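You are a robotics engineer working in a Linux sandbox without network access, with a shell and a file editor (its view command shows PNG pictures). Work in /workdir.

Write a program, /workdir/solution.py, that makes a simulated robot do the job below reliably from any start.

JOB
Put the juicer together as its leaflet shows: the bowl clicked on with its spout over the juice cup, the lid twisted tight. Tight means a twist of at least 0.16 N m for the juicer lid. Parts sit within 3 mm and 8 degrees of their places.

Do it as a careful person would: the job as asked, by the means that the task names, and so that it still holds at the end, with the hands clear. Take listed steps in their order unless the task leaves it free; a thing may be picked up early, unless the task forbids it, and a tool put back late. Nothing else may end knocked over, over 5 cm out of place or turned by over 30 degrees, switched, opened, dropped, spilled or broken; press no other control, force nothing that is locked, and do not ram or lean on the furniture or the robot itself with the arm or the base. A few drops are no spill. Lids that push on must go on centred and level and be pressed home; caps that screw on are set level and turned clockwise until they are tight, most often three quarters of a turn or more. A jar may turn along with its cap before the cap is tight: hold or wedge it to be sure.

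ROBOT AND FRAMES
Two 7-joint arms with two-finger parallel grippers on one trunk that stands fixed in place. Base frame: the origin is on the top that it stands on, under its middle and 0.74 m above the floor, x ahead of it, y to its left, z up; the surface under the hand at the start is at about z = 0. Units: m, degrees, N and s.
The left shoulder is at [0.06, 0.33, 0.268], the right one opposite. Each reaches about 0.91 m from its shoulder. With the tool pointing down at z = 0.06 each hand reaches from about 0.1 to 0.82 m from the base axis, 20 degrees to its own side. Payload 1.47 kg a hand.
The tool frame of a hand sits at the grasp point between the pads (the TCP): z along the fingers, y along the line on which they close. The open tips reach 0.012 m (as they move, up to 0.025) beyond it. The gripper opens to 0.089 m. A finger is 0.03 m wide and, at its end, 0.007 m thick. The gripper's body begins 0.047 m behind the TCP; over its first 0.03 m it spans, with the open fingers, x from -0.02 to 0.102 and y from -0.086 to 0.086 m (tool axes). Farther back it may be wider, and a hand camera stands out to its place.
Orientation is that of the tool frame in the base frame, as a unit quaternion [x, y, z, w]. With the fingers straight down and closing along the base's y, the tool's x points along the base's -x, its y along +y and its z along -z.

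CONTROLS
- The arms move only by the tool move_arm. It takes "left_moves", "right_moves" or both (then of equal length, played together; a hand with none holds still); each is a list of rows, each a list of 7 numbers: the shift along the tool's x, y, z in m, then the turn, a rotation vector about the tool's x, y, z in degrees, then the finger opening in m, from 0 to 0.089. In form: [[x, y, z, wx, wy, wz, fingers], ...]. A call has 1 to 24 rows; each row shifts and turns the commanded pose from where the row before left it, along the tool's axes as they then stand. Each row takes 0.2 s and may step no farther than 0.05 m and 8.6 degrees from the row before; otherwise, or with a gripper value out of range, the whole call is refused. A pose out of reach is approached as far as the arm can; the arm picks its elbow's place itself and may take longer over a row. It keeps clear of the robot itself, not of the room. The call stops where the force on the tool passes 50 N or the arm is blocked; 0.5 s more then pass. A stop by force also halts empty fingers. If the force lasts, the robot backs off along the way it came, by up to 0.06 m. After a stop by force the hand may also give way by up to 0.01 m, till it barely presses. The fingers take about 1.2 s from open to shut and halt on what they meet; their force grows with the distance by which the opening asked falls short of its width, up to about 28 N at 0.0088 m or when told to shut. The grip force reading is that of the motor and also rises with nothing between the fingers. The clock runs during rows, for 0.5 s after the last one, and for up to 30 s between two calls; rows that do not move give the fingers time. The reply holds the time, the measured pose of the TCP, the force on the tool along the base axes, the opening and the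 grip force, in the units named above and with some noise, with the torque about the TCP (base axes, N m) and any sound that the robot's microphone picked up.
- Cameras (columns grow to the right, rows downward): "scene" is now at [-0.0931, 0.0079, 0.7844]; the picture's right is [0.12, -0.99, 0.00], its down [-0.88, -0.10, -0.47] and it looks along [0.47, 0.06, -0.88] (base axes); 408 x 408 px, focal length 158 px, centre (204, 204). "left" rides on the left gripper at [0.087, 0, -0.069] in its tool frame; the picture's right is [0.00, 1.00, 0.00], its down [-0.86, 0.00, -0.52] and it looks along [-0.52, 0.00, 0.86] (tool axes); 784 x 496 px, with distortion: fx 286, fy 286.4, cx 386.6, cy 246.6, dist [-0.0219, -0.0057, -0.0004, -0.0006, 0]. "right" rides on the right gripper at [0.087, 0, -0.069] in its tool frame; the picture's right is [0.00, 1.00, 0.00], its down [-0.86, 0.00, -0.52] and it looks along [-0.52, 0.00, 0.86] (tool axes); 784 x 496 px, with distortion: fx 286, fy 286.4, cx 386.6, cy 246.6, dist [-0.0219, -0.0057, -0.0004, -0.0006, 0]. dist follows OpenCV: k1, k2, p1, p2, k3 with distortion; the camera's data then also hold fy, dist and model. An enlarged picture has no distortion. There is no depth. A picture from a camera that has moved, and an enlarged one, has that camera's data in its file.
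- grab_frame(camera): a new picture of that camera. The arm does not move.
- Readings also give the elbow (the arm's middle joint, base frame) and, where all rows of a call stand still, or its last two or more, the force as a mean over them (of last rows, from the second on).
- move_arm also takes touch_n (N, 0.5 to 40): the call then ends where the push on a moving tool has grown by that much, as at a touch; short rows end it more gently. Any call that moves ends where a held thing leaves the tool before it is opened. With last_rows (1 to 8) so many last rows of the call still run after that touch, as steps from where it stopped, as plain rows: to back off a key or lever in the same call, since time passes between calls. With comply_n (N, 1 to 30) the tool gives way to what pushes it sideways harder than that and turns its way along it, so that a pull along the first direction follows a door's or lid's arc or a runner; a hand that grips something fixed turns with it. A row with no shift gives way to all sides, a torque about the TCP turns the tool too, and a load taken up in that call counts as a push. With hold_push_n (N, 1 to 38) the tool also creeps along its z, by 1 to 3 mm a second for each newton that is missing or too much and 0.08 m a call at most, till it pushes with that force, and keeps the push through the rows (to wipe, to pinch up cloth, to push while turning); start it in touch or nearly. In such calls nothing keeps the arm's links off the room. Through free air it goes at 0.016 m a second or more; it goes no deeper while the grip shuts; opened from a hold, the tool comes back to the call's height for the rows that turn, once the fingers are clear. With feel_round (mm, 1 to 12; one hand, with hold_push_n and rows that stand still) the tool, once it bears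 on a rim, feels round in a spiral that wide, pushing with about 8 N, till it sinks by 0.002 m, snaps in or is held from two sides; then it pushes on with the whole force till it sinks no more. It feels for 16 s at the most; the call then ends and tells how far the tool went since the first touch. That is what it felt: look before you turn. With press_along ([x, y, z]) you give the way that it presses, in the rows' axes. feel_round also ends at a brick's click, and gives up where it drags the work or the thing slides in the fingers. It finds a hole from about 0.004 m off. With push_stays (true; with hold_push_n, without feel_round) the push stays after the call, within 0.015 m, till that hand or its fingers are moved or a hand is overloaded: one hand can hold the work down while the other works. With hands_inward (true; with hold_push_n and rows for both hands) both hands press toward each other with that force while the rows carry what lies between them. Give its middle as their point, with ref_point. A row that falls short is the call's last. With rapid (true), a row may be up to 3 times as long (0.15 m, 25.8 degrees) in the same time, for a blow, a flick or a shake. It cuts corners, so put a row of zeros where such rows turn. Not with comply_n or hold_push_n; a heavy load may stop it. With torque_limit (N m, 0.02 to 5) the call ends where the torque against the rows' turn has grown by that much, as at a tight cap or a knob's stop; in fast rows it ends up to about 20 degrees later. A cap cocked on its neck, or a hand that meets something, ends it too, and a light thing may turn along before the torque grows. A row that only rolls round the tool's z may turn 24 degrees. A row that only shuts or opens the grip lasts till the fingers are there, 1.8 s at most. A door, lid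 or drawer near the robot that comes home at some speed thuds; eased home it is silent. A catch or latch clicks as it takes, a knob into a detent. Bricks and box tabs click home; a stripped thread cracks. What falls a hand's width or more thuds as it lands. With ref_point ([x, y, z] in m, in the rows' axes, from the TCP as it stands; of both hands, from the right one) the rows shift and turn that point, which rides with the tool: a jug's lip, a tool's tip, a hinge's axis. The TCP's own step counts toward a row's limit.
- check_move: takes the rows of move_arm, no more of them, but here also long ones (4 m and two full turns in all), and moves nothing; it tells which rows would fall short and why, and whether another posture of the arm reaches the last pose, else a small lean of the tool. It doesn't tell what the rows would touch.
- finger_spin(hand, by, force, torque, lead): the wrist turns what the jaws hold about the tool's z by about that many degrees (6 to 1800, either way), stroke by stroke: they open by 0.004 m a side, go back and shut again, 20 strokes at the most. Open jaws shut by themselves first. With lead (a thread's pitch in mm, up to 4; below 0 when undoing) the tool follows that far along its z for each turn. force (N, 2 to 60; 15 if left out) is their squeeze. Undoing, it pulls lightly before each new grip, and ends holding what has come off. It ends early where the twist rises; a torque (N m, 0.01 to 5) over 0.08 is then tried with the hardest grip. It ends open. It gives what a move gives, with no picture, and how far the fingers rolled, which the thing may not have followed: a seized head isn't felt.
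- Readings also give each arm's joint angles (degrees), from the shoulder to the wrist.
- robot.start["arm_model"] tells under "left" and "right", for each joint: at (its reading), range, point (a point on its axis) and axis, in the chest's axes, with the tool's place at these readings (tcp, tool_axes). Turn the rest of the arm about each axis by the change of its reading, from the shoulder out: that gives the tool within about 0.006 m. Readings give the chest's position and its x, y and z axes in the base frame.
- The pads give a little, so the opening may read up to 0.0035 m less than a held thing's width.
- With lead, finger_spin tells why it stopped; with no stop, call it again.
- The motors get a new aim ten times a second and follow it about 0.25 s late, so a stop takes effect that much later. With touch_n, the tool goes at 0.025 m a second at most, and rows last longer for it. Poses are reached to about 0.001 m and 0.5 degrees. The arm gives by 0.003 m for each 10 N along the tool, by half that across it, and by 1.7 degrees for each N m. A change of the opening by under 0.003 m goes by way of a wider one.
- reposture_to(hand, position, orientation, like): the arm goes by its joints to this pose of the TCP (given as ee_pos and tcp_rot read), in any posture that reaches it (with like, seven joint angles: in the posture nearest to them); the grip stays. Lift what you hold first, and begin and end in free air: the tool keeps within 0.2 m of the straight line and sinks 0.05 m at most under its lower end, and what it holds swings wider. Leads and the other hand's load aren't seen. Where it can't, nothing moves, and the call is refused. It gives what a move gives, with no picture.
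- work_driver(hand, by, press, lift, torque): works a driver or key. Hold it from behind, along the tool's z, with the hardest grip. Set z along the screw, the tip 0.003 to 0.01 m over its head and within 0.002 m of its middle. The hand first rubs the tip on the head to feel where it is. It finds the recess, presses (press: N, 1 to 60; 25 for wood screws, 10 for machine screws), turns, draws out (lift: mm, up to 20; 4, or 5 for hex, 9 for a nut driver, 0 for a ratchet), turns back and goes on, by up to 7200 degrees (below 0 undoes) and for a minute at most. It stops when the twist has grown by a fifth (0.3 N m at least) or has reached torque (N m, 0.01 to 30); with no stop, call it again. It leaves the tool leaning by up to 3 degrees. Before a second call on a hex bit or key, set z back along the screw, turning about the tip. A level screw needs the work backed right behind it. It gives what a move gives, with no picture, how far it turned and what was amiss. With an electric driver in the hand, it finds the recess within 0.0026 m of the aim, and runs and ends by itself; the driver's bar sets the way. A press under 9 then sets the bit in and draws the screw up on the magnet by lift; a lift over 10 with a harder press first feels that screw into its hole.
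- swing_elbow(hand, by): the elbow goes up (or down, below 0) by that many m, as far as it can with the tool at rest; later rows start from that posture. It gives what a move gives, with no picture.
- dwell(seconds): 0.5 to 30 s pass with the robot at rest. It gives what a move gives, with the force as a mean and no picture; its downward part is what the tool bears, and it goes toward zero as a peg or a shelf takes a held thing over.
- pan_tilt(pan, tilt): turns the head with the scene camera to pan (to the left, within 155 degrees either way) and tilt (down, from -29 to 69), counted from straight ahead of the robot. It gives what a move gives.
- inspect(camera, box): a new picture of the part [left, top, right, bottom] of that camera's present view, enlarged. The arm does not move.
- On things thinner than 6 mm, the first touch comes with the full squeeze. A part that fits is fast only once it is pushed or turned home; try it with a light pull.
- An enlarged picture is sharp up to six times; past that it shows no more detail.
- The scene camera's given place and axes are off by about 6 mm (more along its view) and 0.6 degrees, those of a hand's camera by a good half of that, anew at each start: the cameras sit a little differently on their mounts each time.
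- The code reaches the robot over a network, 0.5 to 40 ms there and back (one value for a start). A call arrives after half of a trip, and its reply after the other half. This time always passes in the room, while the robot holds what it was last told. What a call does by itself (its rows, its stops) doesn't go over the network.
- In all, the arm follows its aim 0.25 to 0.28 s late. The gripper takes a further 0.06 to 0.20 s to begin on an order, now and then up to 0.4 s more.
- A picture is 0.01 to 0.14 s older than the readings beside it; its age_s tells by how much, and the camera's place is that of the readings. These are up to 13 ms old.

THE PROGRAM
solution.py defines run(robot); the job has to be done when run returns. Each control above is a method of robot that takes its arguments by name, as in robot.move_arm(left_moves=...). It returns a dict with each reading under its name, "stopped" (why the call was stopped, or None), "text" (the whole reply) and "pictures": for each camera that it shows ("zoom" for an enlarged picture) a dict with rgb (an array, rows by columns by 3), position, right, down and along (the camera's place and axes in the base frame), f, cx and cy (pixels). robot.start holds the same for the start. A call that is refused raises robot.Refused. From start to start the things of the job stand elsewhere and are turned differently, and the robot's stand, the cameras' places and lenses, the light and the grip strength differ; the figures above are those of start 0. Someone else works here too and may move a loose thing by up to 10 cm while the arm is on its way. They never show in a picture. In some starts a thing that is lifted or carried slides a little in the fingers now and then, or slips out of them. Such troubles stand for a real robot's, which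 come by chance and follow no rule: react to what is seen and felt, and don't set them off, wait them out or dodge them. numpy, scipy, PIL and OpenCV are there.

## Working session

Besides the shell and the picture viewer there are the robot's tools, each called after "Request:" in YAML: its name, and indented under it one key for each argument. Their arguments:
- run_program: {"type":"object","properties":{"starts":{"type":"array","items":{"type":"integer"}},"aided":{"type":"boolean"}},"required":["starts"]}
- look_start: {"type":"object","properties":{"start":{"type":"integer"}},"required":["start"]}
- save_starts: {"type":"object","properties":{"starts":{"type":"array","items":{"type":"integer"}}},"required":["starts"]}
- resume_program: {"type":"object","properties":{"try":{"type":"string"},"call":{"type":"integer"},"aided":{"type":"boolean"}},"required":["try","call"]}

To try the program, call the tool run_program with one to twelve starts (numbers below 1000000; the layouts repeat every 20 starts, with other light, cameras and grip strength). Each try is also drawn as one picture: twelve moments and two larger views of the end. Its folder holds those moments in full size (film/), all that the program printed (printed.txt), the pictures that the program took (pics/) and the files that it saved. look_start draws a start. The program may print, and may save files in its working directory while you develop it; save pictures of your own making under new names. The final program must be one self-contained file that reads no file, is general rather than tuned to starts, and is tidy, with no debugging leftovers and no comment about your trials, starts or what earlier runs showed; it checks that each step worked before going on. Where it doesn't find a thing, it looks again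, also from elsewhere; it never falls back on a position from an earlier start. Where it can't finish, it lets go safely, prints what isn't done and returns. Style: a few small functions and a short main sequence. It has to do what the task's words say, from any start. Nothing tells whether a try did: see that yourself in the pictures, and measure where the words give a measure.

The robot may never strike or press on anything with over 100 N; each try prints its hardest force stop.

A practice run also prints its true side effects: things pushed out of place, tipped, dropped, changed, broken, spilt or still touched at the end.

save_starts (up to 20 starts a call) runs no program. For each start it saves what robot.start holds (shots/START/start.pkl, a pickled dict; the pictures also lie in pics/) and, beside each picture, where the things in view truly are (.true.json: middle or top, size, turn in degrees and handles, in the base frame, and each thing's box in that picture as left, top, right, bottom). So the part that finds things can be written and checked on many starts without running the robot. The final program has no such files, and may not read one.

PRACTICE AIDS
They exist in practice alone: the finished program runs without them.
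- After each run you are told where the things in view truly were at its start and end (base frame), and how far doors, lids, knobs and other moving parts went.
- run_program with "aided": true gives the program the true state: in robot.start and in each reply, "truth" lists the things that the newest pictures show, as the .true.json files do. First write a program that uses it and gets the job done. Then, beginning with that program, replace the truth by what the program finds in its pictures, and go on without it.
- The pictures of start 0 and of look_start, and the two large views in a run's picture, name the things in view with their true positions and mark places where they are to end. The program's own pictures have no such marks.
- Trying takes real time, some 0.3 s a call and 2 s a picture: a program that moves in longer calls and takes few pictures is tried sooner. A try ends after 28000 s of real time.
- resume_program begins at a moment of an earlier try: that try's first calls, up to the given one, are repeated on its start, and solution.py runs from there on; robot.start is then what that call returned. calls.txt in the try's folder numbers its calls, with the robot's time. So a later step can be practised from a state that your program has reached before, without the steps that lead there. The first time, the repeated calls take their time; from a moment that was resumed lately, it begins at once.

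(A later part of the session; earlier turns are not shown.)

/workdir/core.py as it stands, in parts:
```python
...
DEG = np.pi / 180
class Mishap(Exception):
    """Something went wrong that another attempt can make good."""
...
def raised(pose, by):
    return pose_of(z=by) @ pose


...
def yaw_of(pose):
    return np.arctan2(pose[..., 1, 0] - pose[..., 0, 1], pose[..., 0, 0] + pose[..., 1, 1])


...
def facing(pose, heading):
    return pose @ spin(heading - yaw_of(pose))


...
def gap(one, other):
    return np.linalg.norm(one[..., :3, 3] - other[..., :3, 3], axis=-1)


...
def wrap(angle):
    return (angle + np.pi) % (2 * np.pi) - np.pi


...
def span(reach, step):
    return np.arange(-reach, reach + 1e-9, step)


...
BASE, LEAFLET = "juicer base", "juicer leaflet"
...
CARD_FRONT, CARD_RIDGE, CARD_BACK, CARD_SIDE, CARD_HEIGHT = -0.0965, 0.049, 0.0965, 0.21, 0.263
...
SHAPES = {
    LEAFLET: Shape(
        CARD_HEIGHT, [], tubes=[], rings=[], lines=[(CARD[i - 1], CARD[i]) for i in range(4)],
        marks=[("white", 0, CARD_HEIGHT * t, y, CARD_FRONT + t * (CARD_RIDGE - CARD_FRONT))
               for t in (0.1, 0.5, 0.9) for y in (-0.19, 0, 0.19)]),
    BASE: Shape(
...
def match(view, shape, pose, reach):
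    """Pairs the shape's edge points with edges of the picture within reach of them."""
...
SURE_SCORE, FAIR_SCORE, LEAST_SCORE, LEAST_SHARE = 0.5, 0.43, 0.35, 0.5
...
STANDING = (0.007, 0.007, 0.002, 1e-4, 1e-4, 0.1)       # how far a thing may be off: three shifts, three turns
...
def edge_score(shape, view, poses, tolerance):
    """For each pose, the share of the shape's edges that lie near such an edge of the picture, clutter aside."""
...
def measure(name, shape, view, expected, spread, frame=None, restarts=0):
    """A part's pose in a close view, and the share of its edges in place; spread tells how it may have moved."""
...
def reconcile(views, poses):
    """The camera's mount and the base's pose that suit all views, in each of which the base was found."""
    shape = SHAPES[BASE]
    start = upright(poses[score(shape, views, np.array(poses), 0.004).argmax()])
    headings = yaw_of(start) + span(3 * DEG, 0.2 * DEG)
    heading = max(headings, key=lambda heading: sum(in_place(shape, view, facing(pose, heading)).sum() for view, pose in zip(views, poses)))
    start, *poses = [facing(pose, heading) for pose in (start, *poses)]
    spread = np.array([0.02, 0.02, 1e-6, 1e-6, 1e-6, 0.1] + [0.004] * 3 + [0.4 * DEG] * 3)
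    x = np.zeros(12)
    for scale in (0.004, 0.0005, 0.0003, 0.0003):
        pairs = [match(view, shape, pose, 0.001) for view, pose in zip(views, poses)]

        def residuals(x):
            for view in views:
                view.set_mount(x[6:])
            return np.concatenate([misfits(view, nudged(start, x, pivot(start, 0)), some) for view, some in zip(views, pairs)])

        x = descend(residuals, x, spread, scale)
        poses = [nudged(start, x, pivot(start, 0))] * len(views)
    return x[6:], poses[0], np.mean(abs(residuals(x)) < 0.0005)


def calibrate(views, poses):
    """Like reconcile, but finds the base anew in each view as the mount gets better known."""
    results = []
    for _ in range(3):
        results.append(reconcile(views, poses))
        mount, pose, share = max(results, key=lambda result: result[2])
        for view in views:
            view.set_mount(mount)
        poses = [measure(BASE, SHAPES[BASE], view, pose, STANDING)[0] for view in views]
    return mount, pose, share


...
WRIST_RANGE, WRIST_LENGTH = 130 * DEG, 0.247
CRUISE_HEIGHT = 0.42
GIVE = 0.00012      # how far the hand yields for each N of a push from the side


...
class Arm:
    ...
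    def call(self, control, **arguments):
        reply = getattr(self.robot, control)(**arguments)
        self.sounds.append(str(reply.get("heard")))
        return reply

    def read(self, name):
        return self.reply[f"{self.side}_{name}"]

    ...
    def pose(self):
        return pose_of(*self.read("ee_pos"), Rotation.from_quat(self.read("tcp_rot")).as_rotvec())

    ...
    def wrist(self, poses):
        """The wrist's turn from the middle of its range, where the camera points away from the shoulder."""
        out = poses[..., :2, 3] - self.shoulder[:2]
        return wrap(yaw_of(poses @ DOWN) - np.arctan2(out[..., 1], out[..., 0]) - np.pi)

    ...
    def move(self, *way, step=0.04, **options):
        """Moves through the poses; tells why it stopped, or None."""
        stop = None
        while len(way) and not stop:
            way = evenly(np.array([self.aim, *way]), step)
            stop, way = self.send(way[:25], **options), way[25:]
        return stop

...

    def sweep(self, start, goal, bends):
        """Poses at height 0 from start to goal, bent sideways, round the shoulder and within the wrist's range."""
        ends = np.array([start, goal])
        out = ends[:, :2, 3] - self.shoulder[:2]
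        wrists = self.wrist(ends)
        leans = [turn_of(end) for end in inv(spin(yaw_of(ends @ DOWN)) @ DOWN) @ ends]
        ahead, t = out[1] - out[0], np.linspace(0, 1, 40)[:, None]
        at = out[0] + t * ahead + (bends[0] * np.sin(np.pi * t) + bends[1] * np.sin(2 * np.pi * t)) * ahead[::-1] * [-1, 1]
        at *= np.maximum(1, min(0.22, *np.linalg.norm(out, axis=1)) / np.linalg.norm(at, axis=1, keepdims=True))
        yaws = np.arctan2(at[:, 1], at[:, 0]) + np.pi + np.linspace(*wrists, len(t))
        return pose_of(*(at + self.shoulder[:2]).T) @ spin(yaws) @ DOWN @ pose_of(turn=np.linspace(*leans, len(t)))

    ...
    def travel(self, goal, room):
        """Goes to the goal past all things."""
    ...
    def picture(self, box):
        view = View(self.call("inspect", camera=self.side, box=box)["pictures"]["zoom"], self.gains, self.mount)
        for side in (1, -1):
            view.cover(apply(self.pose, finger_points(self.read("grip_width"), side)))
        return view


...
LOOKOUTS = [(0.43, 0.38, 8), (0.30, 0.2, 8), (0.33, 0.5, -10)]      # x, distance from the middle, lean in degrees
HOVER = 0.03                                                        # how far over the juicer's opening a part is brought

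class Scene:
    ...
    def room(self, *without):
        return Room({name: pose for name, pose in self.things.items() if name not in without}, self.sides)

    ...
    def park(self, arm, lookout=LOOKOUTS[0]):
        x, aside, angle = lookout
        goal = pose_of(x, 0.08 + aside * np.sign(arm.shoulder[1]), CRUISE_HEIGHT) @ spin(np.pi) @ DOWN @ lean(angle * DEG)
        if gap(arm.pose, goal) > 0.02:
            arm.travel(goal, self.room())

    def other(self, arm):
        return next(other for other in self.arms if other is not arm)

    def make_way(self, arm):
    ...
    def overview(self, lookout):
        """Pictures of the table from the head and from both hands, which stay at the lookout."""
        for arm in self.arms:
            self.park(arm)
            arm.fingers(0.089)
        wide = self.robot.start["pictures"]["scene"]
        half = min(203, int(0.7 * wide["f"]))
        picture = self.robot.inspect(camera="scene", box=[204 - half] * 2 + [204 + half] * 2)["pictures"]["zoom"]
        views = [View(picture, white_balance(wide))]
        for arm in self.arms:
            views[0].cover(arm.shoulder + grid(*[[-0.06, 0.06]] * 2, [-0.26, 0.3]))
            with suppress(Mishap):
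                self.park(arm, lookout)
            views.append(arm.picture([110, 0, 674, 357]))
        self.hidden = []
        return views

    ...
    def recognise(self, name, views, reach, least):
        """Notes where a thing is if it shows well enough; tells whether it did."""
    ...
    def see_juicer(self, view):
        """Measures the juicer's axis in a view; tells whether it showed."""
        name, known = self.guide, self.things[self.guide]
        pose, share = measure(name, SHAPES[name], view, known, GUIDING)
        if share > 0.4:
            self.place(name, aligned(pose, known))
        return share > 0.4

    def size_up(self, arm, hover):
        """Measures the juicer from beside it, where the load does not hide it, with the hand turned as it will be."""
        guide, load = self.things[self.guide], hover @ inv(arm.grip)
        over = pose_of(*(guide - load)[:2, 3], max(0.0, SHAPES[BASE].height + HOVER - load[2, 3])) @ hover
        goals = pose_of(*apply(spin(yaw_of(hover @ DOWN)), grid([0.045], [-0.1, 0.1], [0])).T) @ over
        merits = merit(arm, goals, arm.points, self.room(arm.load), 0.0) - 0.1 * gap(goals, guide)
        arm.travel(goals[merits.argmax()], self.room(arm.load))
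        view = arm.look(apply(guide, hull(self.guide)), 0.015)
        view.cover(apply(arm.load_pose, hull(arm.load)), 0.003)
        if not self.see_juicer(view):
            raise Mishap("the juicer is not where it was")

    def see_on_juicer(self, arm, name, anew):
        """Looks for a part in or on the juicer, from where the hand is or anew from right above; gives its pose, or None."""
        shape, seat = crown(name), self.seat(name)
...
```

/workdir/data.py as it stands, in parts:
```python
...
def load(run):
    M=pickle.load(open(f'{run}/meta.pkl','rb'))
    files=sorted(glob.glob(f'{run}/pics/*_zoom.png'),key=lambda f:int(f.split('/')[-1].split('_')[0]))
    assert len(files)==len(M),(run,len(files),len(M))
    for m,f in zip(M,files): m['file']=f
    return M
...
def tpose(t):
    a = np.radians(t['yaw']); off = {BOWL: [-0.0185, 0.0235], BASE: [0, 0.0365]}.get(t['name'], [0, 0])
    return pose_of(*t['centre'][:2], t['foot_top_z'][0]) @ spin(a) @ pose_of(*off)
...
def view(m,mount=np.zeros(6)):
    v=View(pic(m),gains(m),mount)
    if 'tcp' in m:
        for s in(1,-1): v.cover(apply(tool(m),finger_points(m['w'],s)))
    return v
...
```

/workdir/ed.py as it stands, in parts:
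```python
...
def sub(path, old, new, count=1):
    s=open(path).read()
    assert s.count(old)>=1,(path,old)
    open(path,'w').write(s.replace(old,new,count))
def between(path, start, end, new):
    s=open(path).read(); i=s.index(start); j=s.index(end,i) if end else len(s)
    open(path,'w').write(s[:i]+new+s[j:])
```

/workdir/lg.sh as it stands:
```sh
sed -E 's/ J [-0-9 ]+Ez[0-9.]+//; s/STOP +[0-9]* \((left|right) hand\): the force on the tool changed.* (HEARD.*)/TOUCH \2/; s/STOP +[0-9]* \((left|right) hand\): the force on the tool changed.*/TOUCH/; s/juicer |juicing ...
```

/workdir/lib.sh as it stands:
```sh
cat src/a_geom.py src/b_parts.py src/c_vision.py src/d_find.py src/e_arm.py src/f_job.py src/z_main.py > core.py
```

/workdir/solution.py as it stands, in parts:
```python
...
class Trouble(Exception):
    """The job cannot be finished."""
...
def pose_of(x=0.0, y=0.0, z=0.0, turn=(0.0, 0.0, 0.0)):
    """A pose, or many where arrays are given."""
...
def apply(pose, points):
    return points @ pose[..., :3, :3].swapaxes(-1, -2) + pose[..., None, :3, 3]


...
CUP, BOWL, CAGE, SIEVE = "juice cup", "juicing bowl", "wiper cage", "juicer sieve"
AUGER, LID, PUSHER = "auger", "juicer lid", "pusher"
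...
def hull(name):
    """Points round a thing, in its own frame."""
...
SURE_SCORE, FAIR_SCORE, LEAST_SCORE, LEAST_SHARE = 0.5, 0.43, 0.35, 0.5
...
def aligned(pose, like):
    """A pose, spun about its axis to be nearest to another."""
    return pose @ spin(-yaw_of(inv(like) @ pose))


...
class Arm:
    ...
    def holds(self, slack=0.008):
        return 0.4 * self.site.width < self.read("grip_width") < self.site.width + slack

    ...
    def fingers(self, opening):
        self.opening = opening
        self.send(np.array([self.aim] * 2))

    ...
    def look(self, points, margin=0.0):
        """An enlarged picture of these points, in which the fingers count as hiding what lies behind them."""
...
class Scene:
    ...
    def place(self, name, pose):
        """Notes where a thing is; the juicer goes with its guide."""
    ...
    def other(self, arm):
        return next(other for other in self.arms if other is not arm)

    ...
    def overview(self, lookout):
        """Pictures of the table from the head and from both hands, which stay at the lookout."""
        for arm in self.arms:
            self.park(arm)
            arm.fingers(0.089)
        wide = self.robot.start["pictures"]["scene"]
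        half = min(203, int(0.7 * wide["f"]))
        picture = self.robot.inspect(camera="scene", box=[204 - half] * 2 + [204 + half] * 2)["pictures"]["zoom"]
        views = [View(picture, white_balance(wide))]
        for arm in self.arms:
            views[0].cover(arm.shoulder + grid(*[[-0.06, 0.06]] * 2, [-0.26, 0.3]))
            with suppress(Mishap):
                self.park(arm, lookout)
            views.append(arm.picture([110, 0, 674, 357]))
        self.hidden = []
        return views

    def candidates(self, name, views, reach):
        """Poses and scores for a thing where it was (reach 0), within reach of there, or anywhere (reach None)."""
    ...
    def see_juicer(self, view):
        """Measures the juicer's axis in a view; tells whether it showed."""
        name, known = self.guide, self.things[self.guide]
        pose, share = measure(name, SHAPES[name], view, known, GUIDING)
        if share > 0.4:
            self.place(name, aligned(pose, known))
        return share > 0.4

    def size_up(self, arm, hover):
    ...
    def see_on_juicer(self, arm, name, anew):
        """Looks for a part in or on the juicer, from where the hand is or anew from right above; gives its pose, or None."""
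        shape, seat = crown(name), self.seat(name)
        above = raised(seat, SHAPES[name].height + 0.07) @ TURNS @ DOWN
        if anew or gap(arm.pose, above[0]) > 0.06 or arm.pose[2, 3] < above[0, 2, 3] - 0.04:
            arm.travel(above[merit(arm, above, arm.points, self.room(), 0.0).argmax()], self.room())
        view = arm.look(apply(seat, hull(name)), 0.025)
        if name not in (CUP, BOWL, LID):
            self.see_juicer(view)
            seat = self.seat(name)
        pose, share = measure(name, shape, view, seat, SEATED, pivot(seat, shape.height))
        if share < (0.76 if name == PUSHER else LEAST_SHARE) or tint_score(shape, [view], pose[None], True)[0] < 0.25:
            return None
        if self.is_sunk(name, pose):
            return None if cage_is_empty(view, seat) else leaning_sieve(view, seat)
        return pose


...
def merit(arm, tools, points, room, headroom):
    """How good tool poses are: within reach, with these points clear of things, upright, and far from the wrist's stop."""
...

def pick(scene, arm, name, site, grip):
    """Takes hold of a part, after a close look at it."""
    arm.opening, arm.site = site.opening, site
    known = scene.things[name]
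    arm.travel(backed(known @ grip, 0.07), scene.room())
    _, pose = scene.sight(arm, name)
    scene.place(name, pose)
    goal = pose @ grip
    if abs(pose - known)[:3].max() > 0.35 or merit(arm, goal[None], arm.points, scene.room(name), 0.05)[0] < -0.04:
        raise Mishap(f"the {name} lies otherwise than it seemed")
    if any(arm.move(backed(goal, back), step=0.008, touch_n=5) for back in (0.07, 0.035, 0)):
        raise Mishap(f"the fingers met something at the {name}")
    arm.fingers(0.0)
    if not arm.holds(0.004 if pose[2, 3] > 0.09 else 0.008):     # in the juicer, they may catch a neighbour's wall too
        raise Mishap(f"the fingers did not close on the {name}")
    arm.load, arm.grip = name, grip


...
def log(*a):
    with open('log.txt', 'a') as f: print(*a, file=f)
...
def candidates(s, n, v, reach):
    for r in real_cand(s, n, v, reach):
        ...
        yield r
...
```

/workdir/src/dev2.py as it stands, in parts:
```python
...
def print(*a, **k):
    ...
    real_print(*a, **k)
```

```bash
cd /workdir && cp -r src src_v6 && cat ed.py | head -20 && python - <<'E'
from ed import *
# wrist side by the joint reading
sub(A,"""        wrists = self.wrist(ends)
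""","""        wrists = self.wrist(ends)
        if abs(wrists[0]) > WRIST_RANGE:        # near half a turn, only the joint tells which way it is wound
            wrists[0] += 2 * np.pi * np.round((self.read("joint angles")[6] * DEG - wrists[0]) / (2 * np.pi))
""")
# base heading over the whole circle
sub(D,"""    headings = yaw_of(start) + span(3 * DEG, 0.2 * DEG)
""","""    headings = span(np.pi, DEG)
    rough = sum(edge_score(shape, view, facing(pose, headings), 0.002) for view, pose in zip(views, poses))
    headings = headings[rough.argmax()] + span(3 * DEG, 0.2 * DEG)
""")
E
cat > t_head.py <<'E'
from data import *
import sys,glob
shape=SHAPES[BASE]
plate=replace(shape,rings=shape.rings[-2:],height=0.03)
for run in sys.argv[1:]:
    M=[m for m in load(run) if 'calibrate' in m['stack'] and 'sight' in m['stack']]
    out=[]
    for i in range(0,len(M)-3,4):
        ms=M[i:i+4]
        if len({m['cam'] for m in ms})>1: continue
        T=tpose(ms[-1]['truth'][BASE])
        vs=[view(m,m['mount']) for m in ms]
        ps=[measure(BASE,shape,v,T,STANDING)[0] for v in vs]
        H=span(np.pi,DEG)
        for sh in (shape,plate):
            r=sum(edge_score(sh,v,facing(p,H),0.002) for v,p in zip(vs,ps))
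            d=wrap(H-yaw_of(T))/DEG
            out.append('%.0f %.2f/%.2f'%(d[r.argmax()],r[abs(d)<3].max(),r[abs(d)>6].max()))
        out.append('|')
    print(run[5:],*out,flush=True)
E
bash lib.sh; time python t_head.py runs/038_start80 runs/037_start74 runs/038_start8[2-4] | head
```

```text
D='src/d_find.py'; A='src/e_arm.py'; J='src/f_job.py'; B='src/b_parts.py'; C='src/c_vision.py'; G='src/a_geom.py'; Z='src/z_main.py'
def sub(path, old, new, count=1):
    s=open(path).read()
    assert s.count(old)>=1,(path,old)
    open(path,'w').write(s.replace(old,new,count))
def between(path, start, end, new):
    s=open(path).read(); i=s.index(start); j=s.index(end,i) if end else len(s)
    open(path,'w').write(s[:i]+new+s[j:])
038_start80 -0 3.60/3.23 -0 3.47/1.38 | -0 3.61/3.18 -0 3.54/1.22 | -0 3.52/3.33 -0 2.62/1.30 | -0 3.27/3.09 -0 2.24/1.05 |
037_start74 -0 3.64/3.22 -0 3.39/1.21 | -0 3.51/3.17 -0 3.14/1.57 | -0 3.63/3.17 -0 3.52/1.17 | -0 3.62/3.22 -0 3.41/1.55 |
038_start82 -0 3.59/3.18 -0 3.53/1.36 | -0 3.61/3.16 -0 3.42/1.23 |
038_start83 -0 3.68/3.30 -0 3.31/1.77 | -0 3.59/3.15 -0 3.48/1.57 |
038_start84 -1 3.61/3.36 -1 3.30/1.91 | -0 3.59/3.14 -0 3.50/1.15 |
real	0m43.976s
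user	0m43.813s
sys	0m0.328s
```

```bash
cd /workdir && python - <<'E'
from ed import *
sub(D,"""    headings = span(np.pi, DEG)
    rough = sum(edge_score(shape, view, facing(pose, headings), 0.002) for view, pose in zip(views, poses))
""","""    headings, drip_plate = span(np.pi, DEG), replace(shape, rings=shape.rings[-2:], height=0.03)
    rough = sum(edge_score(drip_plate, view, facing(pose, headings), 0.002) for view, pose in zip(views, poses))
""")
sub(J,"""HOVER = 0.03  ""","""WIDE = [110, 0, 674, 357]                                           # the part of a hand's picture that is searched
HOVER = 0.03  """)
sub(J,"arm.picture([110, 0, 674, 357])","arm.picture(WIDE)")
sub(J,"""        if not self.see_juicer(view):
            raise Mishap("the juicer is not where it was")
""","""        if not self.see_juicer(view):
            self.hidden = []
            self.recognise(self.guide, [one.picture(WIDE) for one in self.arms], 0.17, LEAST_SCORE)
            raise Mishap("the juicer is not where it was")
""")
sub(J,"""        if gap(arm.pose, goal) > 0.02:
            arm.travel(goal, self.room())
""","""        try:
            if gap(arm.pose, goal) > 0.02:
                arm.travel(goal, self.room())
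        except Mishap:
            arm.unwind(goal)
""")
sub(A,"""    def sweep(self, start""","""    def unwind(self, goal):
        \"\"\"Takes the empty hand up and to a high pose by its joints, into an easy posture.\"\"\"
        self.move(raised(self.pose, CRUISE_HEIGHT - self.pose[2, 3]))
        if self.pose[2, 3] < CARD_HEIGHT + 0.1:
            raise Mishap(f"the {self.side} hand does not get clear")
        self.reply = self.call("reposture_to", hand=self.side, position=goal[:3, 3].tolist(), like=EASY_POSTURE,
                               orientation=Rotation.from_matrix(goal[:3, :3]).as_quat().tolist())
        self.aim = self.pose

    def sweep(self, start""")
sub(A,"CRUISE_HEIGHT = 0.42\n","CRUISE_HEIGHT = 0.42\nEASY_POSTURE = [0, -25, 0, 110, 0, 85, 0]\n")
E
grep -n "park(" src/*.py; grep -E "park>travel " runs/038_start84/log.txt | grep " l " | sed -n 2,3p | cut -c1-200; cat dev.sh; cat src/dev3.py
```

```text
src/aided.py:5:    for arm in s.arms: s.park(arm)
src/aided.py:47:    s.park(arm); CTX['name'] = 'lost ' + name
src/f_job.py:49:    def park(self, arm, lookout=LOOKOUTS[0]):
src/f_job.py:62:        self.park(self.other(arm))
src/f_job.py:67:            self.park(arm)
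src/f_job.py:76:                self.park(arm, lookout)
src/f_job.py:147:            self.park(arm)
src/z_main.py:8:            scene.park(arm)
5 10s l survey>overview>park>travel (430.9 460.0 420.3 y180 t7.9) F [-0.7, -0.3, -0.4] Tz 0.01 w89.0 J -23 -20 2 108 4 86 -22 Ez0.56  
39 71s l measure_base>calibrate>make_way>park>travel (428.8 460.2 419.9 y-180 t8.1) F [1.0, -0.1, -0.1] Tz 0.0 w89.0 J 10 -23 -23 108 -7 86 -12 Ez0.55  
bash lib.sh; cat core.py src/dev.py src/dev2.py > solution.py


# ===== forced endwise test
real_mount = mount
def mount(scene, name):
    global table_tilts, options
    if name in (CUP, AUGER, PUSHER):
        scene.measure_base()
        rt, ro = table_tilts, options
        table_tilts = lambda n: (SHAPES[n].lying,)
        for want in (lambda o: o[2] is STEPS[name].sites[1] and o[3][2, 2] > -0.7, lambda o: o[2].leans == ENDWISE):
            options = lambda s, n, f: filter(want, ro(s, n, f))
            c = plan(scene, name, [])
            log('FORCED', c and STEPS[name].sites.index(c[1]))
            if c:
                attempt(scene, name, [], *c); scene.survey([name])
        table_tilts, options = rt, ro
    real_mount(scene, name)
```

```bash
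cd /workdir && python - <<'E'
from ed import *
between(A,"    def unwind(self, goal):","    def sweep(self, start",'''    def unwind(self, goal):
        """Takes the empty hand up, and by its joints to a high pose in an easy posture."""
        self.move(raised(self.pose, CRUISE_HEIGHT - self.pose[2, 3]))
        with suppress(self.robot.Refused):
            if self.pose[2, 3] > CARD_HEIGHT + 0.1:
                self.reply = self.call("reposture_to", hand=self.side, position=goal[:3, 3].tolist(), like=EASY_POSTURE,
                                       orientation=Rotation.from_matrix(goal[:3, :3]).as_quat().tolist())
                self.aim = self.pose
        if gap(self.pose, goal) > 0.02:
            raise Mishap(f"the {self.side} hand does not get clear")

''')
sub(J,"""            arm.travel(above[merit(arm, above, arm.points, self.room(), 0.0).argmax()], self.room())
""","""            with suppress(Mishap):
                arm.travel(above[merit(arm, above, arm.points, self.room(), 0.0).argmax()], self.room())
""")
E
bash dev.sh; python - <<'E'
s=open('/workdir/solution.py').read()
s=s.replace("if abs(wrists[0]) > WRIST_RANGE:","if False:")
s+='''
real_mount=mount
def mount(scene,name):
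    if name==BOWL: raise Trouble("test over")
    real_mount(scene,name)
'''
open('/workdir/solution.py','w').write(s)
E
```

```text
(no output)
```

Request:
run_program:
  starts: [85,80,74]
  aided: true

```text
start 85: the program ran to its end; ended at 146 s after 84 calls; force stops 0; side effects: none; picture: runs/039_start85/film.png
truly, at the start (base frame, m): juicer base middle [0.294, 0.204, 0.066], turned -116.0 degrees; wiper cage middle [0.408, 0.548, 0.042], turned -23.0 degrees; juicer sieve middle [0.498, -0.208, 0.043], turned -46.0 degrees; auger middle [0.327, -0.303, 0.043], turned -45.0 degrees; pusher middle [0.276, 0.513, 0.042], turned -20.0 degrees; juice cup middle [0.245, 0.382, 0.037], turned 120.0 degrees; juicing bowl middle [0.292, -0.082, 0.045], turned -30.0 degrees; juicer lid middle [0.453, 0.4, 0.041], turned -90.0 degrees; left juicer tray middle [0.358, 0.465, 0.006], turned -90.0 degrees; juicer leaflet middle [0.546, 0.1, 0.133], turned -90.0 degrees; right juicer tray middle [0.37, -0.268, 0.006], turned -89.0 degrees
truly, at the end (base frame, m): juicer base middle [0.294, 0.204, 0.066], turned -116.0 degrees; wiper cage middle [0.408, 0.548, 0.042], turned -23.0 degrees; juicer sieve middle [0.498, -0.208, 0.043], turned -46.0 degrees; auger middle [0.327, -0.303, 0.043], turned -45.0 degrees; pusher middle [0.276, 0.513, 0.042], turned -20.0 degrees; juice cup middle [0.237, 0.232, 0.042], turned 57.0 degrees; juicing bowl middle [0.292, -0.082, 0.045], turned -30.0 degrees; juicer lid middle [0.453, 0.4, 0.041], turned -90.0 degrees; left juicer tray middle [0.358, 0.465, 0.006], turned -90.0 degrees; right juicer tray middle [0.37, -0.268, 0.006], turned -89.0 degrees
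the juice cup is in place
Not done: juicing bowl, wiper cage, juicer sieve, auger, juicer lid, pusher, as test over

start 80: the program ran to its end; ended at 136 s after 76 calls; force stops 0; side effects: none; picture: runs/039_start80/film.png
truly, at the start (base frame, m): juicer base middle [0.271, -0.068, 0.066], turned -114.0 degrees; wiper cage middle [0.26, 0.393, 0.042], turned 152.0 degrees; juicer sieve middle [0.412, -0.4, 0.043], turned -85.0 degrees; auger middle [0.219, -0.237, 0.043], turned 93.0 degrees; pusher middle [0.202, 0.509, 0.042], turned 73.0 degrees; juice cup middle [0.282, 0.111, 0.033], turned 53.0 degrees; juicing bowl middle [0.378, -0.281, 0.047], turned -85.0 degrees; juicer lid middle [0.403, 0.35, 0.041], turned -90.0 degrees; juicer leaflet middle [0.496, 0.05, 0.133], turned -90.0 degrees; right juicer tray middle [0.306, -0.333, 0.006], turned -85.0 degrees
truly, at the end (base frame, m): juicer base middle [0.271, -0.068, 0.066], turned -114.0 degrees; wiper cage middle [0.26, 0.393, 0.042], turned 152.0 degrees; juicer sieve middle [0.412, -0.4, 0.043], turned -85.0 degrees; auger middle [0.219, -0.237, 0.043], turned 93.0 degrees; pusher middle [0.202, 0.509, 0.042], turned 73.0 degrees; juice cup middle [0.212, -0.042, 0.042], turned 131.0 degrees; juicing bowl middle [0.378, -0.281, 0.047], turned -85.0 degrees; juicer lid middle [0.403, 0.35, 0.041], turned -90.0 degrees; right juicer tray middle [0.306, -0.333, 0.006], turned -85.0 degrees; left juicer tray middle [0.308, 0.415, 0.006], turned -90.0 degrees
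the juice cup is in place
Not done: juicing bowl, wiper cage, juicer sieve, auger, juicer lid, pusher, as test over

start 74: the program ran to its end; ended at 154 s after 77 calls; force stops 0; side effects: none; picture: runs/039_start74/film.png
truly, at the start (base frame, m): juicer base middle [0.212, -0.012, 0.066], turned 5.0 degrees; wiper cage middle [0.418, 0.479, 0.042], turned -90.0 degrees; juicer sieve middle [0.446, -0.371, 0.043], turned 41.0 degrees; auger middle [0.218, -0.373, 0.043], turned 54.0 degrees; pusher middle [0.209, 0.396, 0.042], turned 142.0 degrees; juice cup middle [0.345, 0.056, 0.033], turned 102.0 degrees; juicing bowl middle [0.293, -0.24, 0.047], turned 95.0 degrees; juicer lid middle [0.236, 0.185, 0.037], turned -171.0 degrees; juicer leaflet middle [0.496, 0.05, 0.133], turned -90.0 degrees; right juicer tray middle [0.323, -0.326, 0.006], turned -93.0 degrees
truly, at the end (base frame, m): juicer base middle [0.212, -0.012, 0.066], turned 5.0 degrees; wiper cage middle [0.418, 0.479, 0.042], turned -90.0 degrees; juicer sieve middle [0.446, -0.371, 0.043], turned 41.0 degrees; auger middle [0.218, -0.373, 0.043], turned 54.0 degrees; pusher middle [0.209, 0.396, 0.042], turned 142.0 degrees; juice cup middle [0.218, -0.076, 0.042], turned 162.0 degrees; juicing bowl middle [0.293, -0.24, 0.047], turned 95.0 degrees; juicer lid middle [0.236, 0.185, 0.037], turned -171.0 degrees; right juicer tray middle [0.323, -0.326, 0.006], turned -93.0 degrees; left juicer tray middle [0.308, 0.415, 0.006], turned -90.0 degrees
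the juice cup is in place
Not done: juicing bowl, wiper cage, juicer sieve, auger, juicer lid, pusher, as test over
```

```bash
cd /workdir && W=150 bash lg.sh runs/039_start85 | sed -n 3,12p; bash dev.sh; cat >> solution.py <<'E'
real_pick=pick; DONE=set()
def pick(scene,arm,name,site,grip):
    real_pick(scene,arm,name,site,grip)
    if name in (CUP,CAGE) and name not in DONE:
        DONE.add(name); g=scene.guide
        scene.place(g,pose_of(-0.02,-0.07*np.sign(arm.shoulder[1]))@scene.things[g]); log('FORCED shift')
real_mount=mount
def mount(scene,name):
    if name==SIEVE: raise Trouble("test over")
    real_mount(scene,name)
E
```

```text
4 6s l survey>overview>park>travel (414.9 399.8 406.2 y-58 t2.5) F [-0.2, 0.3, 0.1] Tz 0.01 w88.9  
5 7s l survey>overview>park>travel (414.6 400.1 406.4 y-58 t2.5) F [0.3, 0.3, 0.0] Tz -0.02 w88.9  
6 7s l survey>overview>park>travel>lift_elbow (414.6 400.1 406.4 y-58 t2.5) F [-0.4, 0.3, -0.1] Tz -0.01 w88.9  
7 8s l survey>overview>park>travel (414.6 400.1 406.4 y-58 t2.5) F [-0.1, -0.4, 0.8] Tz 0.03 w88.9  
8 9s l survey>overview>park>unwind (414.5 400.2 408.3 y-58 t2.5) F [-1.0, 0.2, 0.0] Tz 0.0 w88.9  
9 13s l survey>overview>park>unwind (430.1 460.6 419.6 y180 t7.8) F [0.1, 0.4, 0.8] Tz 0.02 w88.9  
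10 13s l survey>overview>fingers (430.1 460.4 420.0 y180 t7.9) F [0.8, -0.6, -0.6] Tz 0.03 w88.9  
11 19s r survey>overview>park>travel (426.8 -279.8 419.1 y-166 t7.5) F [-0.1, -0.4, -0.1] Tz -0.04 w89.0  
12 20s r survey>overview>park>travel (429.9 -299.3 421.1 y180 t8.0) F [-0.2, -0.2, 0.1] Tz 0.0 w89.0  
13 20s r survey>overview>fingers (430.0 -299.3 421.0 y-180 t8.0) F [-0.1, -1.1, 0.5] Tz 0.0 w89.0  
```

Request:
run_program:
  starts: [85,80,74]
  aided: true

```text
start 85: the program ran to its end; ended at 379 s after 214 calls; force stops 0; side effects: none; picture: runs/040_start85/film.png
truly, at the start (base frame, m): juicer base middle [0.294, 0.204, 0.066], turned -116.0 degrees; wiper cage middle [0.408, 0.548, 0.042], turned -23.0 degrees; juicer sieve middle [0.498, -0.208, 0.043], turned -46.0 degrees; auger middle [0.327, -0.303, 0.043], turned -45.0 degrees; pusher middle [0.276, 0.513, 0.042], turned -20.0 degrees; juice cup middle [0.245, 0.382, 0.037], turned 120.0 degrees; juicing bowl middle [0.292, -0.082, 0.045], turned -30.0 degrees; juicer lid middle [0.453, 0.4, 0.041], turned -90.0 degrees; left juicer tray middle [0.358, 0.465, 0.006], turned -90.0 degrees; juicer leaflet middle [0.546, 0.1, 0.133], turned -90.0 degrees; right juicer tray middle [0.37, -0.268, 0.006], turned -89.0 degrees
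truly, at the end (base frame, m): juicer base middle [0.303, 0.197, 0.066], turned -128.0 degrees; wiper cage middle [0.332, 0.174, 0.142], turned -97.0 degrees; juicer sieve middle [0.498, -0.208, 0.043], turned -46.0 degrees; auger middle [0.327, -0.303, 0.043], turned -45.0 degrees; pusher middle [0.276, 0.513, 0.042], turned -20.0 degrees; juice cup middle [0.253, 0.235, 0.042], turned 32.0 degrees; juicing bowl middle [0.301, 0.175, 0.143], turned -128.0 degrees; juicer lid middle [0.453, 0.4, 0.041], turned -90.0 degrees; right juicer tray middle [0.37, -0.268, 0.006], turned -89.0 degrees; left juicer tray middle [0.358, 0.465, 0.006], turned -90.0 degrees
the juicer is not where it was; trying again
the juice cup is in place
the juicing bowl is in place
the juicer is not where it was; trying again
the wiper cage is in place
Not done: juicer sieve, auger, juicer lid, pusher, as test over

start 80: the program ran to its end; ended at 396 s after 241 calls; force stops 0; side effects: none; picture: runs/040_start80/film.png
truly, at the start (base frame, m): juicer base middle [0.271, -0.068, 0.066], turned -114.0 degrees; wiper cage middle [0.26, 0.393, 0.042], turned 152.0 degrees; juicer sieve middle [0.412, -0.4, 0.043], turned -85.0 degrees; auger middle [0.219, -0.237, 0.043], turned 93.0 degrees; pusher middle [0.202, 0.509, 0.042], turned 73.0 degrees; juice cup middle [0.282, 0.111, 0.033], turned 53.0 degrees; juicing bowl middle [0.378, -0.281, 0.047], turned -85.0 degrees; juicer lid middle [0.403, 0.35, 0.041], turned -90.0 degrees; juicer leaflet middle [0.496, 0.05, 0.133], turned -90.0 degrees; right juicer tray middle [0.306, -0.333, 0.006], turned -85.0 degrees
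truly, at the end (base frame, m): juicer base middle [0.288, -0.073, 0.066], turned -135.0 degrees; wiper cage middle [0.315, -0.099, 0.142], turned 50.0 degrees; juicer sieve middle [0.412, -0.4, 0.043], turned -85.0 degrees; auger middle [0.219, -0.237, 0.043], turned 93.0 degrees; pusher middle [0.202, 0.509, 0.042], turned 73.0 degrees; juice cup middle [0.243, -0.028, 0.042], turned 124.0 degrees; juicing bowl middle [0.283, -0.095, 0.143], turned -135.0 degrees; juicer lid middle [0.403, 0.35, 0.041], turned -90.0 degrees; right juicer tray middle [0.306, -0.333, 0.006], turned -85.0 degrees; left juicer tray middle [0.308, 0.415, 0.006], turned -90.0 degrees
the juicer is not where it was; trying again
the juice cup is in place
the juicing bowl is in place
the juicer is not where it was; trying again
the wiper cage is in place
Not done: juicer sieve, auger, juicer lid, pusher, as test over

start 74: the program ran to its end; ended at 800 s after 545 calls; force stops 0; side effects: none; picture: runs/040_start74/film.png
truly, at the start (base frame, m): juicer base middle [0.212, -0.012, 0.066], turned 5.0 degrees; wiper cage middle [0.418, 0.479, 0.042], turned -90.0 degrees; juicer sieve middle [0.446, -0.371, 0.043], turned 41.0 degrees; auger middle [0.218, -0.373, 0.043], turned 54.0 degrees; pusher middle [0.209, 0.396, 0.042], turned 142.0 degrees; juice cup middle [0.345, 0.056, 0.033], turned 102.0 degrees; juicing bowl middle [0.293, -0.24, 0.047], turned 95.0 degrees; juicer lid middle [0.236, 0.185, 0.037], turned -171.0 degrees; juicer leaflet middle [0.496, 0.05, 0.133], turned -90.0 degrees; right juicer tray middle [0.323, -0.326, 0.006], turned -93.0 degrees
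truly, at the end (base frame, m): juicer base middle [0.211, -0.011, 0.066], turned 7.0 degrees; wiper cage middle [0.319, -0.094, 0.038], turned -97.0 degrees; juicer sieve middle [0.446, -0.371, 0.043], turned 41.0 degrees; auger middle [0.218, -0.374, 0.043], turned 54.0 degrees; pusher middle [0.209, 0.396, 0.042], turned 142.0 degrees; juice cup middle [0.218, -0.073, 0.042], turned -18.0 degrees; juicing bowl middle [0.175, -0.188, 0.066], turned 178.0 degrees; juicer lid middle [0.236, 0.185, 0.037], turned -171.0 degrees; right juicer tray middle [0.323, -0.327, 0.006], turned -93.0 degrees; left juicer tray middle [0.308, 0.415, 0.006], turned -90.0 degrees
the juicer is not where it was; trying again
the juice cup is in place
the juicing bowl is in place
the juicer is not where it was; trying again
the juicer is not where it was; trying again
the juicer is not where it was; trying again
the juicer is not where it was; trying again
the juicer is not where it was; trying again
the juicer is not where it was; trying again
the juicer is not where it was; trying again
the juicer is not where it was; trying again
the juicer is not where it was; trying again
the juicer is not where it was; trying again
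the juicer is not where it was; trying again
the juicer is not where it was; trying again
Not done: wiper cage, juicer sieve, auger, juicer lid, pusher, as the wiper cage could not be put in
```

```bash
cd /workdir && for s in 85 80 74; do echo == $s; W=150 bash lg.sh runs/040_start$s | grep -A13 "FORCED" | grep -vE "lift_elbow|SLOW|FORCED" | cut -c1-140 | head -28; done
```

```text
== 85
61 128s l  (243.7 382.7 90.7 y-161 t0.1) F [0.0, -0.3, -0.6] Tz 0.02 w52.9  
  LOAD cup (243.9 383.0 23.8 y179 t0.1) d(-0.1 -0.1 -0.2) Tt0 0.91 3 slid 0.7
63 130s l lower>size_up>travel (243.5 382.4 101.6 y-161 t0.1) F [-0.2, 0.4, -0.3] Tz 0.0 w52.9  
64 134s l lower>size_up>travel (202.9 81.7 226.9 y134 t0.3) F [0.6, -0.2, -0.3] Tz 0.02 w52.9  
  JUICER False d(-20.6 -69.4 0.0) dy0.1 !! Tt0 0.29 3
  FIND base 0.17 0.82 (325.9 188.7 -0.3 y-113 t0.0) d(-0.9 0.7 -0.3) dy2.8 Tt0
    EXAM base 0.96 (326.2 187.7 0.1 y-116 t0.0) d(-0.6 -0.3 0.1) dy-0.0 Tt0
PRINT the is not where it was; trying again
70 141s l rest_load>put_down>travel (182.7 148.4 102.8 y50 t0.3) F [-0.4, 0.2, -0.3] Tz -0.01 w52.9  
72 142s l rest_load>put_down>travel (182.3 148.7 96.4 y50 t0.3) F [0.3, 0.1, -0.9] Tz 0.0 w52.9  
  LOAD cup (183.1 149.5 29.5 y30 t0.6) d(0.9 0.2 -0.5) Tt0 0.93 3 slid 1.1
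74 144s l rest_load>put_down (181.5 147.5 87.9 y50 t0.6) F [0.7, 0.7, -0.1] Tz 0.02 w52.9  
--
162 305s l  (406.7 500.1 109.1 y180 t0.2) F [-0.2, 0.0, 1.1] Tz -0.01 w5.9  
  LOAD cage (407.2 544.8 23.4 y-79 t0.4) d(0.2 0.0 -0.6) Tt0 0.84 53 slid 1.1
  MOVED base [0.294, 0.204, 0.066] [0.303, 0.197, 0.066] 0
164 312s l lower>size_up>travel (348.3 177.2 301.4 y103 t0.2) F [0.8, -0.1, -0.6] Tz -0.01 w5.9  
  JUICER False d(-25.3 -55.7 0.0) dy12.2 !! Tt0 0.25 3
  FIND bowl 0.17 0.69 (331.8 174.9 98.5 y-124 t0.0) d(0.9 -0.2 -1.5) dy4.2 Tt0
    EXAM bowl 0.83 (331.4 174.7 99.1 y-128 t0.0) d(0.5 -0.4 -0.9) dy0.3 Tt0
PRINT the is not where it was; trying again
170 318s l rest_load>put_down>travel (135.6 114.3 116.0 y89 t0.3) F [-0.7, -0.5, -0.6] Tz 0.02 w5.9  
  LOAD cage (181.1 125.2 33.7 y-170 t10.7) d(-0.3 0.2 -1.0) Tt11 0.86 3 slid 12.3
172 320s l rest_load>put_down (136.9 116.6 102.7 y89 t10.9) F [0.8, -0.2, -0.4] Tz 0.03 w5.9  
173 321s l rest_load>put_down (136.9 116.9 102.2 y89 t11.0) F [0.0, -0.7, -0.3] Tz 0.0 w5.9  
174 323s l let_go>fingers (136.9 116.9 102.2 y89 t11.0) F [-0.4, -0.5, -0.1] Tz -0.05 w12.2  
== 80
60 120s r  (282.3 112.4 84.5 y-115 t0.3) F [0.1, 0.3, -0.7] Tz 0.0 w54.0  
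  LOAD cup (282.5 112.0 19.2 y-35 t0.2) d(0.6 -0.0 0.2) Tt0 0.87 6 slid 1.1
62 121s r lower>size_up>travel (282.0 113.5 101.0 y-115 t0.1) F [-0.7, 0.4, -0.3] Tz -0.01 w54.0  
63 125s r lower>size_up>travel (246.1 -116.3 225.2 y-44 t0.2) F [-0.3, -0.3, 0.1] Tz -0.01 w54.0  
  JUICER False d(-19.7 70.2 0.0) dy0.2 !! Tt0 0.25 3
  FIND base 0.17 0.66 (304.3 -82.8 0.7 y-114 t0.0) d(-0.1 0.0 0.7) dy0.3 Tt0
    EXAM base 0.77 (301.1 -80.4 -1.2 y-113 t0.0) d(-3.2 2.5 -1.2) dy0.7 !! Tt0
PRINT the is not where it was; trying again
70 132s r rest_load>put_down>travel (273.6 50.2 98.9 y-90 t0.2) F [-1.2, 1.3, 0.0] Tz -0.02 w54.0  
  LOAD cup (274.1 49.3 33.3 y-10 t0.1) d(0.1 0.3 -0.7) Tt0 0.87 3 slid 0.9
72 133s r rest_load>put_down (273.8 50.6 84.9 y-90 t0.1) F [0.3, 0.1, -0.5] Tz -0.02 w54.0  
73 136s r rest_load>put_down (274.6 50.7 65.2 y-90 t0.1) F [-0.4, -0.5, -0.5] Tz 0.01 w54.0 TOUCH
--
163 288s l  (248.5 347.7 110.2 y166 t0.4) F [0.3, 0.7, -0.3] Tz 0.0 w6.0  
  LOAD cage (258.9 392.1 24.1 y125 t0.3) d(0.1 -0.1 0.1) Tt0 0.85 53 slid 0.3
  MOVED base [0.271, -0.068, 0.066] [0.272, -0.076, 0.073] 10
165 294s l lower>size_up>travel (330.3 -53.1 216.8 y91 t0.7) F [0.7, 5.3, 0.0] Tz 0.03 w6.0  
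  MOVED base [0.272, -0.076, 0.073] [0.288, -0.073, 0.066] 0
166 296s l lower>size_up>travel (339.1 -115.2 302.9 y87 t0.6) F [0.5, -0.4, 0.1] Tz -0.03 w6.0  
167 297s l lower>size_up>travel (341.2 -110.9 301.8 y87 t0.2) F [0.0, 0.1, -0.4] Tz 0.03 w6.0  
  JUICER True d(-10.0 -48.5 0.0) dy21.0 !! Tt0 0.4 3
169 299s l lower>travel (257.3 -143.3 301.0 y87 t0.0) F [0.1, -1.2, -0.7] Tz 0.02 w6.0  
  LOAD cage (303.5 -133.5 218.3 y46 t10.4) d(-0.4 -0.3 0.7) Tt10 0.85 3 slid 12.7
171 302s l lower (259.5 -141.4 276.8 y87 t10.5) F [-0.9, 0.8, 0.1] Tz -0.01 w6.0  
  LOAD cage (303.5 -146.8 192.3 y47 t0.2) d(-0.4 0.2 0.3) Tt1 0.86 7 slid 0.4
173 303s l lower (258.7 -141.7 273.4 y86 t10.4) F [-0.4, 0.3, -0.2] Tz -0.04 w6.0  
== 74
61 129s r  (347.6 56.2 83.9 y-6 t9.9) F [-0.3, 1.3, -0.5] Tz -0.01 w53.5  
  LOAD cup (344.8 56.2 19.2 y104 t0.5) d(-0.4 -0.6 -0.8) Tt0 0.93 3 slid 0.8
63 130s r lower>size_up>travel (347.0 55.9 99.8 y-6 t9.9) F [-0.2, -0.3, -0.5] Tz -0.03 w53.5  
  MOVED base [0.212, -0.012, 0.066] [0.212, -0.007, 0.066] 0
64 134s r lower>size_up>travel (282.7 37.7 226.2 y-95 t10.6) F [0.6, 0.5, -0.3] Tz -0.02 w52.8  
  JUICER False d(-17.0 65.5 0.0) dy-5.9 !! Tt0 0.19 3
  FIND base 0.17 0.57 (204.2 29.2 -0.3 y-32 t0.0) d(-0.8 0.4 -0.3) dy-43.1 Tt0
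    EXAM base 0.62 (204.3 29.1 -0.6 y-32 t0.0) d(-0.7 0.2 -0.6) dy-43.3 Tt0
PRINT the is not where it was; trying again
70 140s r rest_load>put_down>travel (281.6 -99.2 101.5 y-100 t10.1) F [0.1, -0.2, 0.3] Tz 0.01 w52.8  
71 141s r rest_load>put_down>travel (281.9 -98.1 95.3 y-100 t10.1) F [0.1, 1.1, -1.0] Tz -0.01 w52.8  
  LOAD cup (281.4 -96.4 24.7 y10 t1.4) d(-0.5 -0.2 -0.4) Tt1 0.9 3 slid 6.1
73 142s r rest_load>put_down (283.4 -95.2 90.4 y-100 t8.7) F [-0.1, 0.1, -0.6] Tz 0.0 w52.8  
--
167 318s l  (411.9 434.9 110.2 y172 t0.4) F [-1.4, -0.5, 1.5] Tz -0.02 w6.0  
  LOAD cage (418.3 480.1 24.9 y-108 t0.4) d(0.4 -0.1 -0.1) Tt0 0.86 5 slid 1.9
  MOVED base [0.212, -0.007, 0.066] [0.211, -0.011, 0.066] 0
169 324s l lower>size_up>travel (222.2 47.1 254.5 y134 t0.8) F [-0.3, -0.4, -0.5] Tz 0.0 w5.6  HEARD pop
170 325s l lower>size_up>travel (194.8 30.2 300.4 y130 t0.9) F [0.5, 0.0, 0.0] Tz 0.01 w5.6  
  JUICER False d(-22.9 -66.5 0.0) dy4.0 !! Tt0 0.37 3
  FIND bowl 0.17 0.30 (222.5 71.2 100.2 y146 t0.0) d(-26.3 243.8 148.2) dy-12.9 !! Tt99
    EXAM bowl 0.27 (223.1 71.4 100.9 y153 t0.0) d(-25.8 244.0 148.9) dy-5.7 !! Tt99
PRINT the is not where it was; trying again
176 333s l rest_load>put_down>travel (294.1 -132.4 116.2 y150 t0.6) F [0.0, 0.4, 0.1] Tz -0.03 w5.6  
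  LOAD cage (315.9 -94.6 25.7 y-130 t1.1) d(0.1 0.1 -0.3) Tt1 0.84 53 slid 5.4
178 335s l rest_load>put_down (295.1 -133.5 110.2 y149 t0.5) F [-1.2, 0.7, -0.3] Tz -0.02 w5.6  
179 337s l rest_load>put_down (295.1 -133.1 92.7 y149 t0.5) F [0.2, -0.1, -0.4] Tz 0.0 w5.6 TOUCH
```

```bash
cd /workdir && cat > js.py <<'E'
import glob,re,numpy as np,collections
H=collections.defaultdict(list)
for r in sorted(glob.glob('runs/03[4-9]_*')+glob.glob('runs/040_*')):
    try: L=open(r+'/log.txt').read().split('\n')
    except: continue
    last=''
    for l in L:
        if re.match(r'\d+ \d+s',l): last='size_up' if 'size_up' in l else 'on'
        if l.startswith('PLAN'): part=l.split()[2] if l.split()[1]!='auger' and l.split()[1]!='pusher' else l.split()[1]
        m=re.match(r'  JUICER (\w+) d\((\S+) (\S+) \S+\).* (\S+) \d+$',l)
        if m:
            e=np.hypot(float(m[2]),float(m[3])); H[last,part,e<3].append((float(m[4]),r[5:]))
for k in sorted(H): 
    v=sorted(H[k]); print(k,len(v),[x[0] for x in v[:6]],'med',v[len(v)//2][0],'max',v[-1])
E
python js.py | cut -c1-170
```

```text
('on', 'auger', np.True_) 47 [0.62, 0.7, 0.7, 0.71, 0.73, 0.73] med 0.76 max (0.84, '037_start74')
('on', 'cage', np.True_) 49 [0.66, 0.69, 0.74, 0.75, 0.75, 0.76] med 0.79 max (0.84, '037_start73')
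('on', 'pusher', np.True_) 43 [0.55, 0.56, 0.58, 0.59, 0.59, 0.6] med 0.63 max (0.73, '034_start69')
('on', 'sieve', np.True_) 113 [0.43, 0.45, 0.46, 0.47, 0.71, 0.72] med 0.8 max (0.84, '038_start86')
('size_up', 'auger', np.False_) 1 [0.79] med 0.79 max (0.79, '035_start63')
('size_up', 'auger', np.True_) 47 [0.68, 0.68, 0.69, 0.7, 0.71, 0.72] med 0.76 max (0.81, '038_start91')
('size_up', 'bowl', np.True_) 50 [0.78, 0.79, 0.79, 0.82, 0.82, 0.83] med 0.87 max (0.93, '037_start79')
('size_up', 'cage', np.False_) 15 [0.25, 0.25, 0.25, 0.25, 0.25, 0.26] med 0.27 max (0.4, '040_start80')
('size_up', 'cage', np.True_) 52 [0.72, 0.73, 0.74, 0.75, 0.76, 0.76] med 0.8 max (0.88, '038_start78')
('size_up', 'cup', np.False_) 5 [0.19, 0.19, 0.25, 0.25, 0.29] med 0.25 max (0.29, '040_start85')
('size_up', 'cup', np.True_) 56 [0.85, 0.86, 0.86, 0.86, 0.86, 0.86] med 0.9 max (0.95, '037_start76')
('size_up', 'lid', np.False_) 1 [0.76] med 0.76 max (0.76, '037_start76')
('size_up', 'lid', np.True_) 44 [0.65, 0.66, 0.68, 0.68, 0.69, 0.7] med 0.74 max (0.8, '035_start61')
('size_up', 'pusher', np.True_) 44 [0.89, 0.9, 0.91, 0.92, 0.92, 0.92] med 0.94 max (0.96, '037_start57')
('size_up', 'sieve', np.False_) 4 [0.36, 0.37, 0.38, 0.42] med 0.38 max (0.42, '034_start67')
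('size_up', 'sieve', np.True_) 47 [0.61, 0.64, 0.67, 0.67, 0.68, 0.68] med 0.72 max (0.8, '034_start57')
```

```bash
cd /workdir && python - <<'E'
from ed import *
sub(J,"""        if share > 0.4:
            self.place(name, aligned(pose, known))
        return share > 0.4
""",'''        if share > LEAST_SHARE:
            self.place(name, aligned(pose, known))
        return share > LEAST_SHARE

    def juicer_has_moved(self, arm):
        """Whether this hand's camera shows the juicer somewhere else than it was."""
        known = self.things[self.guide]
        (pose, value), = self.candidates(self.guide, [arm.look(apply(known, hull(self.guide)), 0.11)], 0.11)
        return value > FAIR_SCORE and gap(pose, known) > 0.012
''')
sub(J,'''def pick(scene, arm, name, site, grip):
    """Takes hold of a part, after a close look at it."""
''','''def approach(scene, arm, name, site, grip):
    """Brings the open fingers round a part, after a close look at it."""
''')
sub(J,'''    arm.fingers(0.0)
    if not arm.holds(0.004 if pose[2, 3] > 0.09 else 0.008):     # in the juicer, they may catch a neighbour's wall too
''','''

def grasp(scene, arm, name, grip):
    """Shuts the fingers; in the juicer they may catch a neighbour's wall too, so the width has to be right."""
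    arm.fingers(0.0)
    if not arm.holds(0.004 if scene.things[name][2, 3] > 0.09 else 0.008):
''')
sub(J,"""        pick(scene, arm, name, site, grip)
""","""        approach(scene, arm, name, site, grip)
        if len(failed) == 1 and scene.juicer_has_moved(scene.other(arm)):
            raise Mishap("the juicer has been moved")
        grasp(scene, arm, name, grip)
""")
E
bash dev.sh; cat >> solution.py <<'E'
real_pick=approach; DONE=set()
def approach(scene,arm,name,site,grip):
    real_pick(scene,arm,name,site,grip)
    if name in (CUP,CAGE,PUSHER) and name not in DONE:
        DONE.add(name); g=scene.guide
        scene.place(g,pose_of(-0.02,-0.07*np.sign(arm.shoulder[1]))@scene.things[g]); log('FORCED shift')
E
```

```text
(no output)
```

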